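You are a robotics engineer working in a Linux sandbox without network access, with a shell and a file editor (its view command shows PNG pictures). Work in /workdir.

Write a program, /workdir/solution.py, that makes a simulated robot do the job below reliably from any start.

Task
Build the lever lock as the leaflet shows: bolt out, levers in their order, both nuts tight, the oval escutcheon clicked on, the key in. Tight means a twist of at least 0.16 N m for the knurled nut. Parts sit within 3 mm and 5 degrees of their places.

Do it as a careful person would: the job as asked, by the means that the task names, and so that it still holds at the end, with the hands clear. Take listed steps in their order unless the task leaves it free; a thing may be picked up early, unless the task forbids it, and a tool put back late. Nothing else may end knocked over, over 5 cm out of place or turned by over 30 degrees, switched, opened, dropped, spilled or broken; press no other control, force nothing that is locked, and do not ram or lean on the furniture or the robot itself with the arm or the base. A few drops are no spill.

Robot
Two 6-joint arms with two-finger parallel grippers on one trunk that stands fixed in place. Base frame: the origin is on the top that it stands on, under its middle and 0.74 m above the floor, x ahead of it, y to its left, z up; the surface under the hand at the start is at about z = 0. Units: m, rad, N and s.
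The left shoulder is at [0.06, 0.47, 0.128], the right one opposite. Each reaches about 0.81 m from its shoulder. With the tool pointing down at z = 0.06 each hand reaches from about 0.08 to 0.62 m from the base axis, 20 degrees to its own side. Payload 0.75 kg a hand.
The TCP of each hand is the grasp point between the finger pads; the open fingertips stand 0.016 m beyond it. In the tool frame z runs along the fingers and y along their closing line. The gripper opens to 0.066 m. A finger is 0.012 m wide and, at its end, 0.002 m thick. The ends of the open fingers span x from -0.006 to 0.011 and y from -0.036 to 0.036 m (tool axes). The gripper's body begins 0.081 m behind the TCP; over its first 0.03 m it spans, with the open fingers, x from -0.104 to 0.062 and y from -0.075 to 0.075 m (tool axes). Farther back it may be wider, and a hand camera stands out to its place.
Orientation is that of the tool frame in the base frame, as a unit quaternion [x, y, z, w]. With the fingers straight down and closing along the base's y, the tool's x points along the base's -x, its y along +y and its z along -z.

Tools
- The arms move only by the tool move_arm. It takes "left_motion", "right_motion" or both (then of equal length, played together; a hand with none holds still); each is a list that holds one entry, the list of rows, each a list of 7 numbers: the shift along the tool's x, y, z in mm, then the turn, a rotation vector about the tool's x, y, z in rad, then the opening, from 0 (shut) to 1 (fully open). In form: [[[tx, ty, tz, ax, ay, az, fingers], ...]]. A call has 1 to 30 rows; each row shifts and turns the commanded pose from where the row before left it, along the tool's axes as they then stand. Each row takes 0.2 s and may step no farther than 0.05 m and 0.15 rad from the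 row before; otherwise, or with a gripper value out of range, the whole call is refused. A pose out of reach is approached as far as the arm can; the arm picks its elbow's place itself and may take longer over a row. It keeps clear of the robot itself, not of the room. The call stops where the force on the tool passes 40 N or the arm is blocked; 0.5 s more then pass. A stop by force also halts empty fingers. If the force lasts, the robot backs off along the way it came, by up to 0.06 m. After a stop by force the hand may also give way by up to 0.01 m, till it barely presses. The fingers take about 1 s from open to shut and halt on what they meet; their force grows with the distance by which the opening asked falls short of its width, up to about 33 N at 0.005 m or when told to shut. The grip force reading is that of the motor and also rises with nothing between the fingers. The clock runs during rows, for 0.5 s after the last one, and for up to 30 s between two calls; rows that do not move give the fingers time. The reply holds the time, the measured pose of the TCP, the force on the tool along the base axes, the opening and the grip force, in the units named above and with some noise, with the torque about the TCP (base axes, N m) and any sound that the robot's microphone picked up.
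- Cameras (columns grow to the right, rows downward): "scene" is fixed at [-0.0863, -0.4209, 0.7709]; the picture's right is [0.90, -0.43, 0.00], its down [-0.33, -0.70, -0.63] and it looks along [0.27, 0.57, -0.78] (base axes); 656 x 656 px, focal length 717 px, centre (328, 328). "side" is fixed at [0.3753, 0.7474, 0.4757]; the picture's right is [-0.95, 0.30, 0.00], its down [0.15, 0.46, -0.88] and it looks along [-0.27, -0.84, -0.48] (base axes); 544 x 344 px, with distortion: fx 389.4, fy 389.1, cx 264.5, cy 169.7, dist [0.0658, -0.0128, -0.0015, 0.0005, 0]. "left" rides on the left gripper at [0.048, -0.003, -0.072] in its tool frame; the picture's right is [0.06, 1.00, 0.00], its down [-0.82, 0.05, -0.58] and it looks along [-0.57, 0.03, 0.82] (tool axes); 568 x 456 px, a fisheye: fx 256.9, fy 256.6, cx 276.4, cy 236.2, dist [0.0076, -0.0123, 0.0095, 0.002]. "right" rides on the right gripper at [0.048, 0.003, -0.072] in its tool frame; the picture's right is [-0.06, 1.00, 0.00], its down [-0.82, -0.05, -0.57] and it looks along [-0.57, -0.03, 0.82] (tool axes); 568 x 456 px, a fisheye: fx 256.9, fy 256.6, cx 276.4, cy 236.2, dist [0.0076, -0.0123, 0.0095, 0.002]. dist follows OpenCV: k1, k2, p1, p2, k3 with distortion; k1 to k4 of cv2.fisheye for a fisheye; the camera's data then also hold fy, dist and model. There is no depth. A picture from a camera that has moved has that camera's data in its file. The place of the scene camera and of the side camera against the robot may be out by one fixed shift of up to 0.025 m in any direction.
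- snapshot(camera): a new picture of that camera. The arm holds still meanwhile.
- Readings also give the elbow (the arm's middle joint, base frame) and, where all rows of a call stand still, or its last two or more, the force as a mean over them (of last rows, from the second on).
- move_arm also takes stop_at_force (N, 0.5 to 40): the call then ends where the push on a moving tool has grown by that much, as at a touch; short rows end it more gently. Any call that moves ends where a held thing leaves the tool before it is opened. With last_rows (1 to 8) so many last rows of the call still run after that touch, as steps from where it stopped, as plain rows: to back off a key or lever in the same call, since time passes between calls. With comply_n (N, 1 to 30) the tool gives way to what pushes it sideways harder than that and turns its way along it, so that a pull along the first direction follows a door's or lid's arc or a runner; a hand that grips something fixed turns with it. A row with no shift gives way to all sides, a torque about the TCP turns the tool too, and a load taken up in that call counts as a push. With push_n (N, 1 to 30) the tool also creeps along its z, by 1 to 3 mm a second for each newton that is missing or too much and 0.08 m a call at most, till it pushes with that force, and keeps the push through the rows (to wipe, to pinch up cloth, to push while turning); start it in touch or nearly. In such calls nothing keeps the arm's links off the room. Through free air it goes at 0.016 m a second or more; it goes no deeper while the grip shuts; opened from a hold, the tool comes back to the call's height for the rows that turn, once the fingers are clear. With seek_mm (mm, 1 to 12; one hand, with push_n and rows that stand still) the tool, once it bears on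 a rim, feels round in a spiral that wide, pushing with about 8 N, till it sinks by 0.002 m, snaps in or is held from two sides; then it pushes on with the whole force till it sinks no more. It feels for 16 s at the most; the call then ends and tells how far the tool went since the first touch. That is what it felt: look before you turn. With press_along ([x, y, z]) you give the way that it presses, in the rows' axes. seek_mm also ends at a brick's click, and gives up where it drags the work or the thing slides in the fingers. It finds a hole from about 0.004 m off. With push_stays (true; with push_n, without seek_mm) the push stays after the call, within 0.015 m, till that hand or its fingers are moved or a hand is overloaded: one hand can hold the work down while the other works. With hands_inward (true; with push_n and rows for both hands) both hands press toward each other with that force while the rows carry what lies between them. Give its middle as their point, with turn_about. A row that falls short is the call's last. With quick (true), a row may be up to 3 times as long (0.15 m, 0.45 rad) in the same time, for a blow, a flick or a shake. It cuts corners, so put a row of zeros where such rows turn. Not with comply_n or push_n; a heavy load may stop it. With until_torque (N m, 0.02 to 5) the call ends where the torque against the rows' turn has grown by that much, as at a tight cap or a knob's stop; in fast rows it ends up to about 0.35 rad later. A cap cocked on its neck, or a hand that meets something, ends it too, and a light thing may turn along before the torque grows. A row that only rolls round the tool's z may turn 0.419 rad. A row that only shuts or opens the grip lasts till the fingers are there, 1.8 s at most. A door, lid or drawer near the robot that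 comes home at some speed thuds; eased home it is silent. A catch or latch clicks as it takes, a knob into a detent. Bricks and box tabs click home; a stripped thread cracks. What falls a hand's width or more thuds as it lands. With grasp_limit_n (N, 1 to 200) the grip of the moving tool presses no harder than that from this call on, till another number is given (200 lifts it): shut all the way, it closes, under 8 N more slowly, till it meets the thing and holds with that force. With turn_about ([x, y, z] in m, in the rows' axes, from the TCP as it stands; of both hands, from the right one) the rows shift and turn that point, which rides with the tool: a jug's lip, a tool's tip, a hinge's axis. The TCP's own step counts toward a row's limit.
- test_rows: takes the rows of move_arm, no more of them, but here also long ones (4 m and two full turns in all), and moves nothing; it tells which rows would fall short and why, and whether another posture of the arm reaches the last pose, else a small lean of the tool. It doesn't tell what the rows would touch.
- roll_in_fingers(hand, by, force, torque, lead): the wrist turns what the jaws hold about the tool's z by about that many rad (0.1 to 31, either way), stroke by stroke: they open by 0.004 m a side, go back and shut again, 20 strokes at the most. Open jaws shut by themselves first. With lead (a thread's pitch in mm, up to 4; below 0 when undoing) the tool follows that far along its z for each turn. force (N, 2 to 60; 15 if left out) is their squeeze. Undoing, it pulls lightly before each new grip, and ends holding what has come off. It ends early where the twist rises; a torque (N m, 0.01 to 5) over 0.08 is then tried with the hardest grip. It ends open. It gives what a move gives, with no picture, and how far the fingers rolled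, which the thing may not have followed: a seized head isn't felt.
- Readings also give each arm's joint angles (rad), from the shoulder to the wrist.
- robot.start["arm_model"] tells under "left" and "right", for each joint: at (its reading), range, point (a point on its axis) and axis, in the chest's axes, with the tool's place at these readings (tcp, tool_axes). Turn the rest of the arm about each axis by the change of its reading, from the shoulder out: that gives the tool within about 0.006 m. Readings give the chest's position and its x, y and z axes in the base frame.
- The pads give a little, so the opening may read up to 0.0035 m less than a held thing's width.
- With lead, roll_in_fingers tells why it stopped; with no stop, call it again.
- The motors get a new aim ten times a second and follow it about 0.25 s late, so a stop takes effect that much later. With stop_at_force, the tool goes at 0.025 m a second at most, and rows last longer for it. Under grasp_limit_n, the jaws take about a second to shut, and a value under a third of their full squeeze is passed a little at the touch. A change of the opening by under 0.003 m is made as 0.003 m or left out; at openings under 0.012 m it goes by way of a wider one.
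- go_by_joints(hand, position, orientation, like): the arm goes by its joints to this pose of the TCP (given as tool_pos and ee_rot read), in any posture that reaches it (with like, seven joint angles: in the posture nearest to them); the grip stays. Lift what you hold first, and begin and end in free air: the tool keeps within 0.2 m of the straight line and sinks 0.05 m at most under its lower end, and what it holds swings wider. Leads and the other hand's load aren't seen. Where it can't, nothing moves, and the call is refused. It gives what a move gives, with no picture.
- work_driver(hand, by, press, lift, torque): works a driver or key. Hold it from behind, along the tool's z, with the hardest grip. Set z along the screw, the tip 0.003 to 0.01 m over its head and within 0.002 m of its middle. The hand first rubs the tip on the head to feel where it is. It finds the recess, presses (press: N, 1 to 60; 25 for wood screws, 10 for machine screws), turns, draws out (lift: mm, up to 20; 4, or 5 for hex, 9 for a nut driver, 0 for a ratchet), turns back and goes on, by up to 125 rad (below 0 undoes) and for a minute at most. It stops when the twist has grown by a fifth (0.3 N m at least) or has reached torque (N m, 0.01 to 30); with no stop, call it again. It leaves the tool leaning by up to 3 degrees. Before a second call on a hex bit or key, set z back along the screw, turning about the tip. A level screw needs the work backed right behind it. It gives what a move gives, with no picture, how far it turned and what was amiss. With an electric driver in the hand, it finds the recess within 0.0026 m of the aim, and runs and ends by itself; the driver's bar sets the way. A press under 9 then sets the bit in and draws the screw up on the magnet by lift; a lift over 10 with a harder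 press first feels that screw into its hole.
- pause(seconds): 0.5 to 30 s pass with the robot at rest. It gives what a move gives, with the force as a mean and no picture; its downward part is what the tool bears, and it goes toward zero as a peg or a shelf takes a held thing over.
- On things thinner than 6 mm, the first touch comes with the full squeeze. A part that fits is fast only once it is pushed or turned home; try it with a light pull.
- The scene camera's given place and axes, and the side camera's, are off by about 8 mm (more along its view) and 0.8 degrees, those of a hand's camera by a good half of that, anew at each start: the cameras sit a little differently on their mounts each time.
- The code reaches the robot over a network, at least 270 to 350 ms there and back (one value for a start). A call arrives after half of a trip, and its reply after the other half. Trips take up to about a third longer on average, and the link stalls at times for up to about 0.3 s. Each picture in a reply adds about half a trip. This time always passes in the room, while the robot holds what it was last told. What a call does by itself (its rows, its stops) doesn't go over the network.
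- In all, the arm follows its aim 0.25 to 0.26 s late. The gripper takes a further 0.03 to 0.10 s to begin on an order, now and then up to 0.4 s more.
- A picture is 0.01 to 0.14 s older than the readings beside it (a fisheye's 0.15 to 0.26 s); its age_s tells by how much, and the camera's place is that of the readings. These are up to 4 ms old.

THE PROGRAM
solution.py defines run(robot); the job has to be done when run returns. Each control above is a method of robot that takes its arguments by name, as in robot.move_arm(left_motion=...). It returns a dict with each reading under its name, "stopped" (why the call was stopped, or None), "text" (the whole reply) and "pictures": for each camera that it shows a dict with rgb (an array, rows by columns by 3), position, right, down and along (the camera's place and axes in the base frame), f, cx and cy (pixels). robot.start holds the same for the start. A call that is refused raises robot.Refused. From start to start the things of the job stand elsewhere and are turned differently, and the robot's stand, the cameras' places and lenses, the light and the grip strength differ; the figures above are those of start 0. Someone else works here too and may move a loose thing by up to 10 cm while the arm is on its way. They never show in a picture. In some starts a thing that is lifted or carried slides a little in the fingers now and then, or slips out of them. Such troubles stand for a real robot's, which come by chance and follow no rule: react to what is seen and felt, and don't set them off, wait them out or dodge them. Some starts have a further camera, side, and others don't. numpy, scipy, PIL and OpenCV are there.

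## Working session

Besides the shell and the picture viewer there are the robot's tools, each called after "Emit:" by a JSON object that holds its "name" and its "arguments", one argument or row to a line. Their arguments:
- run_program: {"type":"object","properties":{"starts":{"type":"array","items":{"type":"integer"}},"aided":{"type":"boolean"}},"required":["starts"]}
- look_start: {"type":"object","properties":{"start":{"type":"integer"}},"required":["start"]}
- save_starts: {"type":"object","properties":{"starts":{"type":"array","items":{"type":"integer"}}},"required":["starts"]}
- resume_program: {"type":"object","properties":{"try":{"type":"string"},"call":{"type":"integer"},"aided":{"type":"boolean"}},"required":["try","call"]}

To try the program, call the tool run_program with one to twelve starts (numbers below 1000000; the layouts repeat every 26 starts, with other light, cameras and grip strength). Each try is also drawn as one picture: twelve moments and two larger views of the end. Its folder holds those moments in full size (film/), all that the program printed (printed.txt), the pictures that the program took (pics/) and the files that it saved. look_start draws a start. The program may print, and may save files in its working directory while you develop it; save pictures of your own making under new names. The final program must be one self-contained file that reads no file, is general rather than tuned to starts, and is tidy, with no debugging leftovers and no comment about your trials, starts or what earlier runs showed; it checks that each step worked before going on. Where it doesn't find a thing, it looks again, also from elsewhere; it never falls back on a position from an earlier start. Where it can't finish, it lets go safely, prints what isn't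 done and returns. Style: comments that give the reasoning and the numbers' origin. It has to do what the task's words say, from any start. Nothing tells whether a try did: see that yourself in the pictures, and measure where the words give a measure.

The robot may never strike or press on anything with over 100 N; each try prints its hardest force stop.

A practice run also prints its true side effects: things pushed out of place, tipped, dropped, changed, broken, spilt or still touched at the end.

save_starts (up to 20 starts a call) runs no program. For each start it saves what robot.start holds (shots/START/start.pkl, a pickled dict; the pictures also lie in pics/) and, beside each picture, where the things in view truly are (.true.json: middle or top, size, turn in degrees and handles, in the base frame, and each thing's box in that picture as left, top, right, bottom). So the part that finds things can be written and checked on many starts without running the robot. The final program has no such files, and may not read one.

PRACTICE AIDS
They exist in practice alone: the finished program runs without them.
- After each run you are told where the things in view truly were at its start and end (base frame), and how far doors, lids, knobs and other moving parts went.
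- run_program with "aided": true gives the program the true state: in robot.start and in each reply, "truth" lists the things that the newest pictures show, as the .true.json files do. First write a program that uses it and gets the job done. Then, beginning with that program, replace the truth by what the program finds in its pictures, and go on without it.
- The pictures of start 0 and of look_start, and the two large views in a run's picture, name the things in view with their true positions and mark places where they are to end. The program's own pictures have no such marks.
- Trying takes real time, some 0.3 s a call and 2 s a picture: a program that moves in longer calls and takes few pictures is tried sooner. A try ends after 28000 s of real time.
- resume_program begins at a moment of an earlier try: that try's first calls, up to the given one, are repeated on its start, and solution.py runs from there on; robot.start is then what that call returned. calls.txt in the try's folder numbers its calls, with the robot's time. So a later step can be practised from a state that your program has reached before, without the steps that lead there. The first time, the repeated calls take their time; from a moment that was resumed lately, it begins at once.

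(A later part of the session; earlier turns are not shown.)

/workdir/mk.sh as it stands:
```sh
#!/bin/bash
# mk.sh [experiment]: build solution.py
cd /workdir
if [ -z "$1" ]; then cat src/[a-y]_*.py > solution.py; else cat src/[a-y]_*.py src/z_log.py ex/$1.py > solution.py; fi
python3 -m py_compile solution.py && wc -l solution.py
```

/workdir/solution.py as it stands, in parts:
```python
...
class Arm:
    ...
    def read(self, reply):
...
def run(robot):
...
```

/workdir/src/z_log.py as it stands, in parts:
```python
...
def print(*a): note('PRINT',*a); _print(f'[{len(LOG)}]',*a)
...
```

```bash
cd /workdir && cat > rp.py <<'E'
import pickle,sys,time,cv2,numpy as np,importlib.util
r=sys.argv[1]; L=pickle.load(open(f'runs/028_start{r}/log.pkl','rb'))
sp=importlib.util.spec_from_file_location('s','solution.py'); m=importlib.util.module_from_spec(sp); sp.loader.exec_module(m)
class End(BaseException): pass
class Robot:
    class Refused(Exception): pass
    start=pickle.load(open(f'shots/{r}/start.pkl','rb')); n=0; same=0; t0=time.time()
    def __getattr__(s,k):
        def call(**a):
            if time.time()-s.t0>330: raise End('time')
            e=L[s.n]
            if e['kind']!=k: raise End('other call')
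            s.n+=1
            try: s.same+=all(np.allclose(v,e['args'][kk],atol=0.02) if kk.endswith('motion') else v==e['args'][kk] for kk,v in a.items())
            except Exception: pass
            return {**e['rep'],'pictures':{c:{**p,'rgb':cv2.imdecode(p['rgb'],1)} for c,p in e['rep']['pictures'].items()}}
        return call
R=Robot()
try: m.run(R); why='returned'
except End as e: why=str(e)
print(r,why,'calls',R.n,'of',len(L),'same',R.same,'step',L[min(R.n,len(L)-1)]['tag'],int(time.time()-R.t0),'s')
E
python3 - <<'E'
import ast,builtins,symtable
src=open('/workdir/solution.py').read(); top=symtable.symtable(src,'s','exec')
defined={s.get_name() for s in top.get_symbols() if s.is_assigned() or s.is_imported() or s.is_namespace()}|set(dir(builtins))
used=set()
def walk(t):
    for s in t.get_symbols():
        if s.is_referenced() and (s.is_global() or t is top): used.add(s.get_name())
    for c in t.get_children(): walk(c)
walk(top); print('undefined',used-defined,'unused',defined-used-set(dir(builtins)))
E
grep -nE "open\(|pickle|truth|print\(|time\.|[Ss]tart [0-9]|trial|debug|TODO|earlier run" solution.py; head -12 solution.py; ls shots | grep -E "^(196|201)$"
```

```text
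undefined set() unused {'run'}
1888:    of all round there, else by pictures of the whole table, taken from new places each time."""
2335:            print("Trouble:", trouble)
2351:        print("Trouble:", trouble)
2357:            print("Trouble:", trouble)
2358:    print("Not done: " + ", ".join(part.name for part in to_do) if to_do else "The lock is built.")
import contextlib
import copy
import copy
import itertools

import cv2
import numpy as np
from scipy.spatial.transform import Rotation

# --------------------------------------------------------------------------------------
# Poses: 4 x 4 matrices in millimetres; angles are given in degrees.
# --------------------------------------------------------------------------------------
```

Emit:
{"name": "save_starts", "arguments": {
  "starts": [196,201]
}}

```text
shots/196: start.pkl, pics/000_scene.true.json, pics/000_right.true.json, pics/000_left.true.json, pics/000_side.true.json
shots/201: start.pkl, pics/000_scene.true.json, pics/000_right.true.json, pics/000_left.true.json, pics/000_side.true.json
```

```bash
cd /workdir && sed -i '3{/^import copy$/d}' src/a_geometry.py && ./mk.sh && head -5 solution.py && export OMP_NUM_THREADS=1 OPENBLAS_NUM_THREADS=1 && (timeout 370 python3 rp.py 196 2>&1 | tail -5 & timeout 370 python3 rp.py 201 2>&1 | tail -5; wait)
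```

```text
2357 solution.py
import contextlib
import copy
import itertools

import cv2
196 time calls 504 of 529 same 499 step key 331 s
201 time calls 493 of 531 same 493 step key 331 s
```

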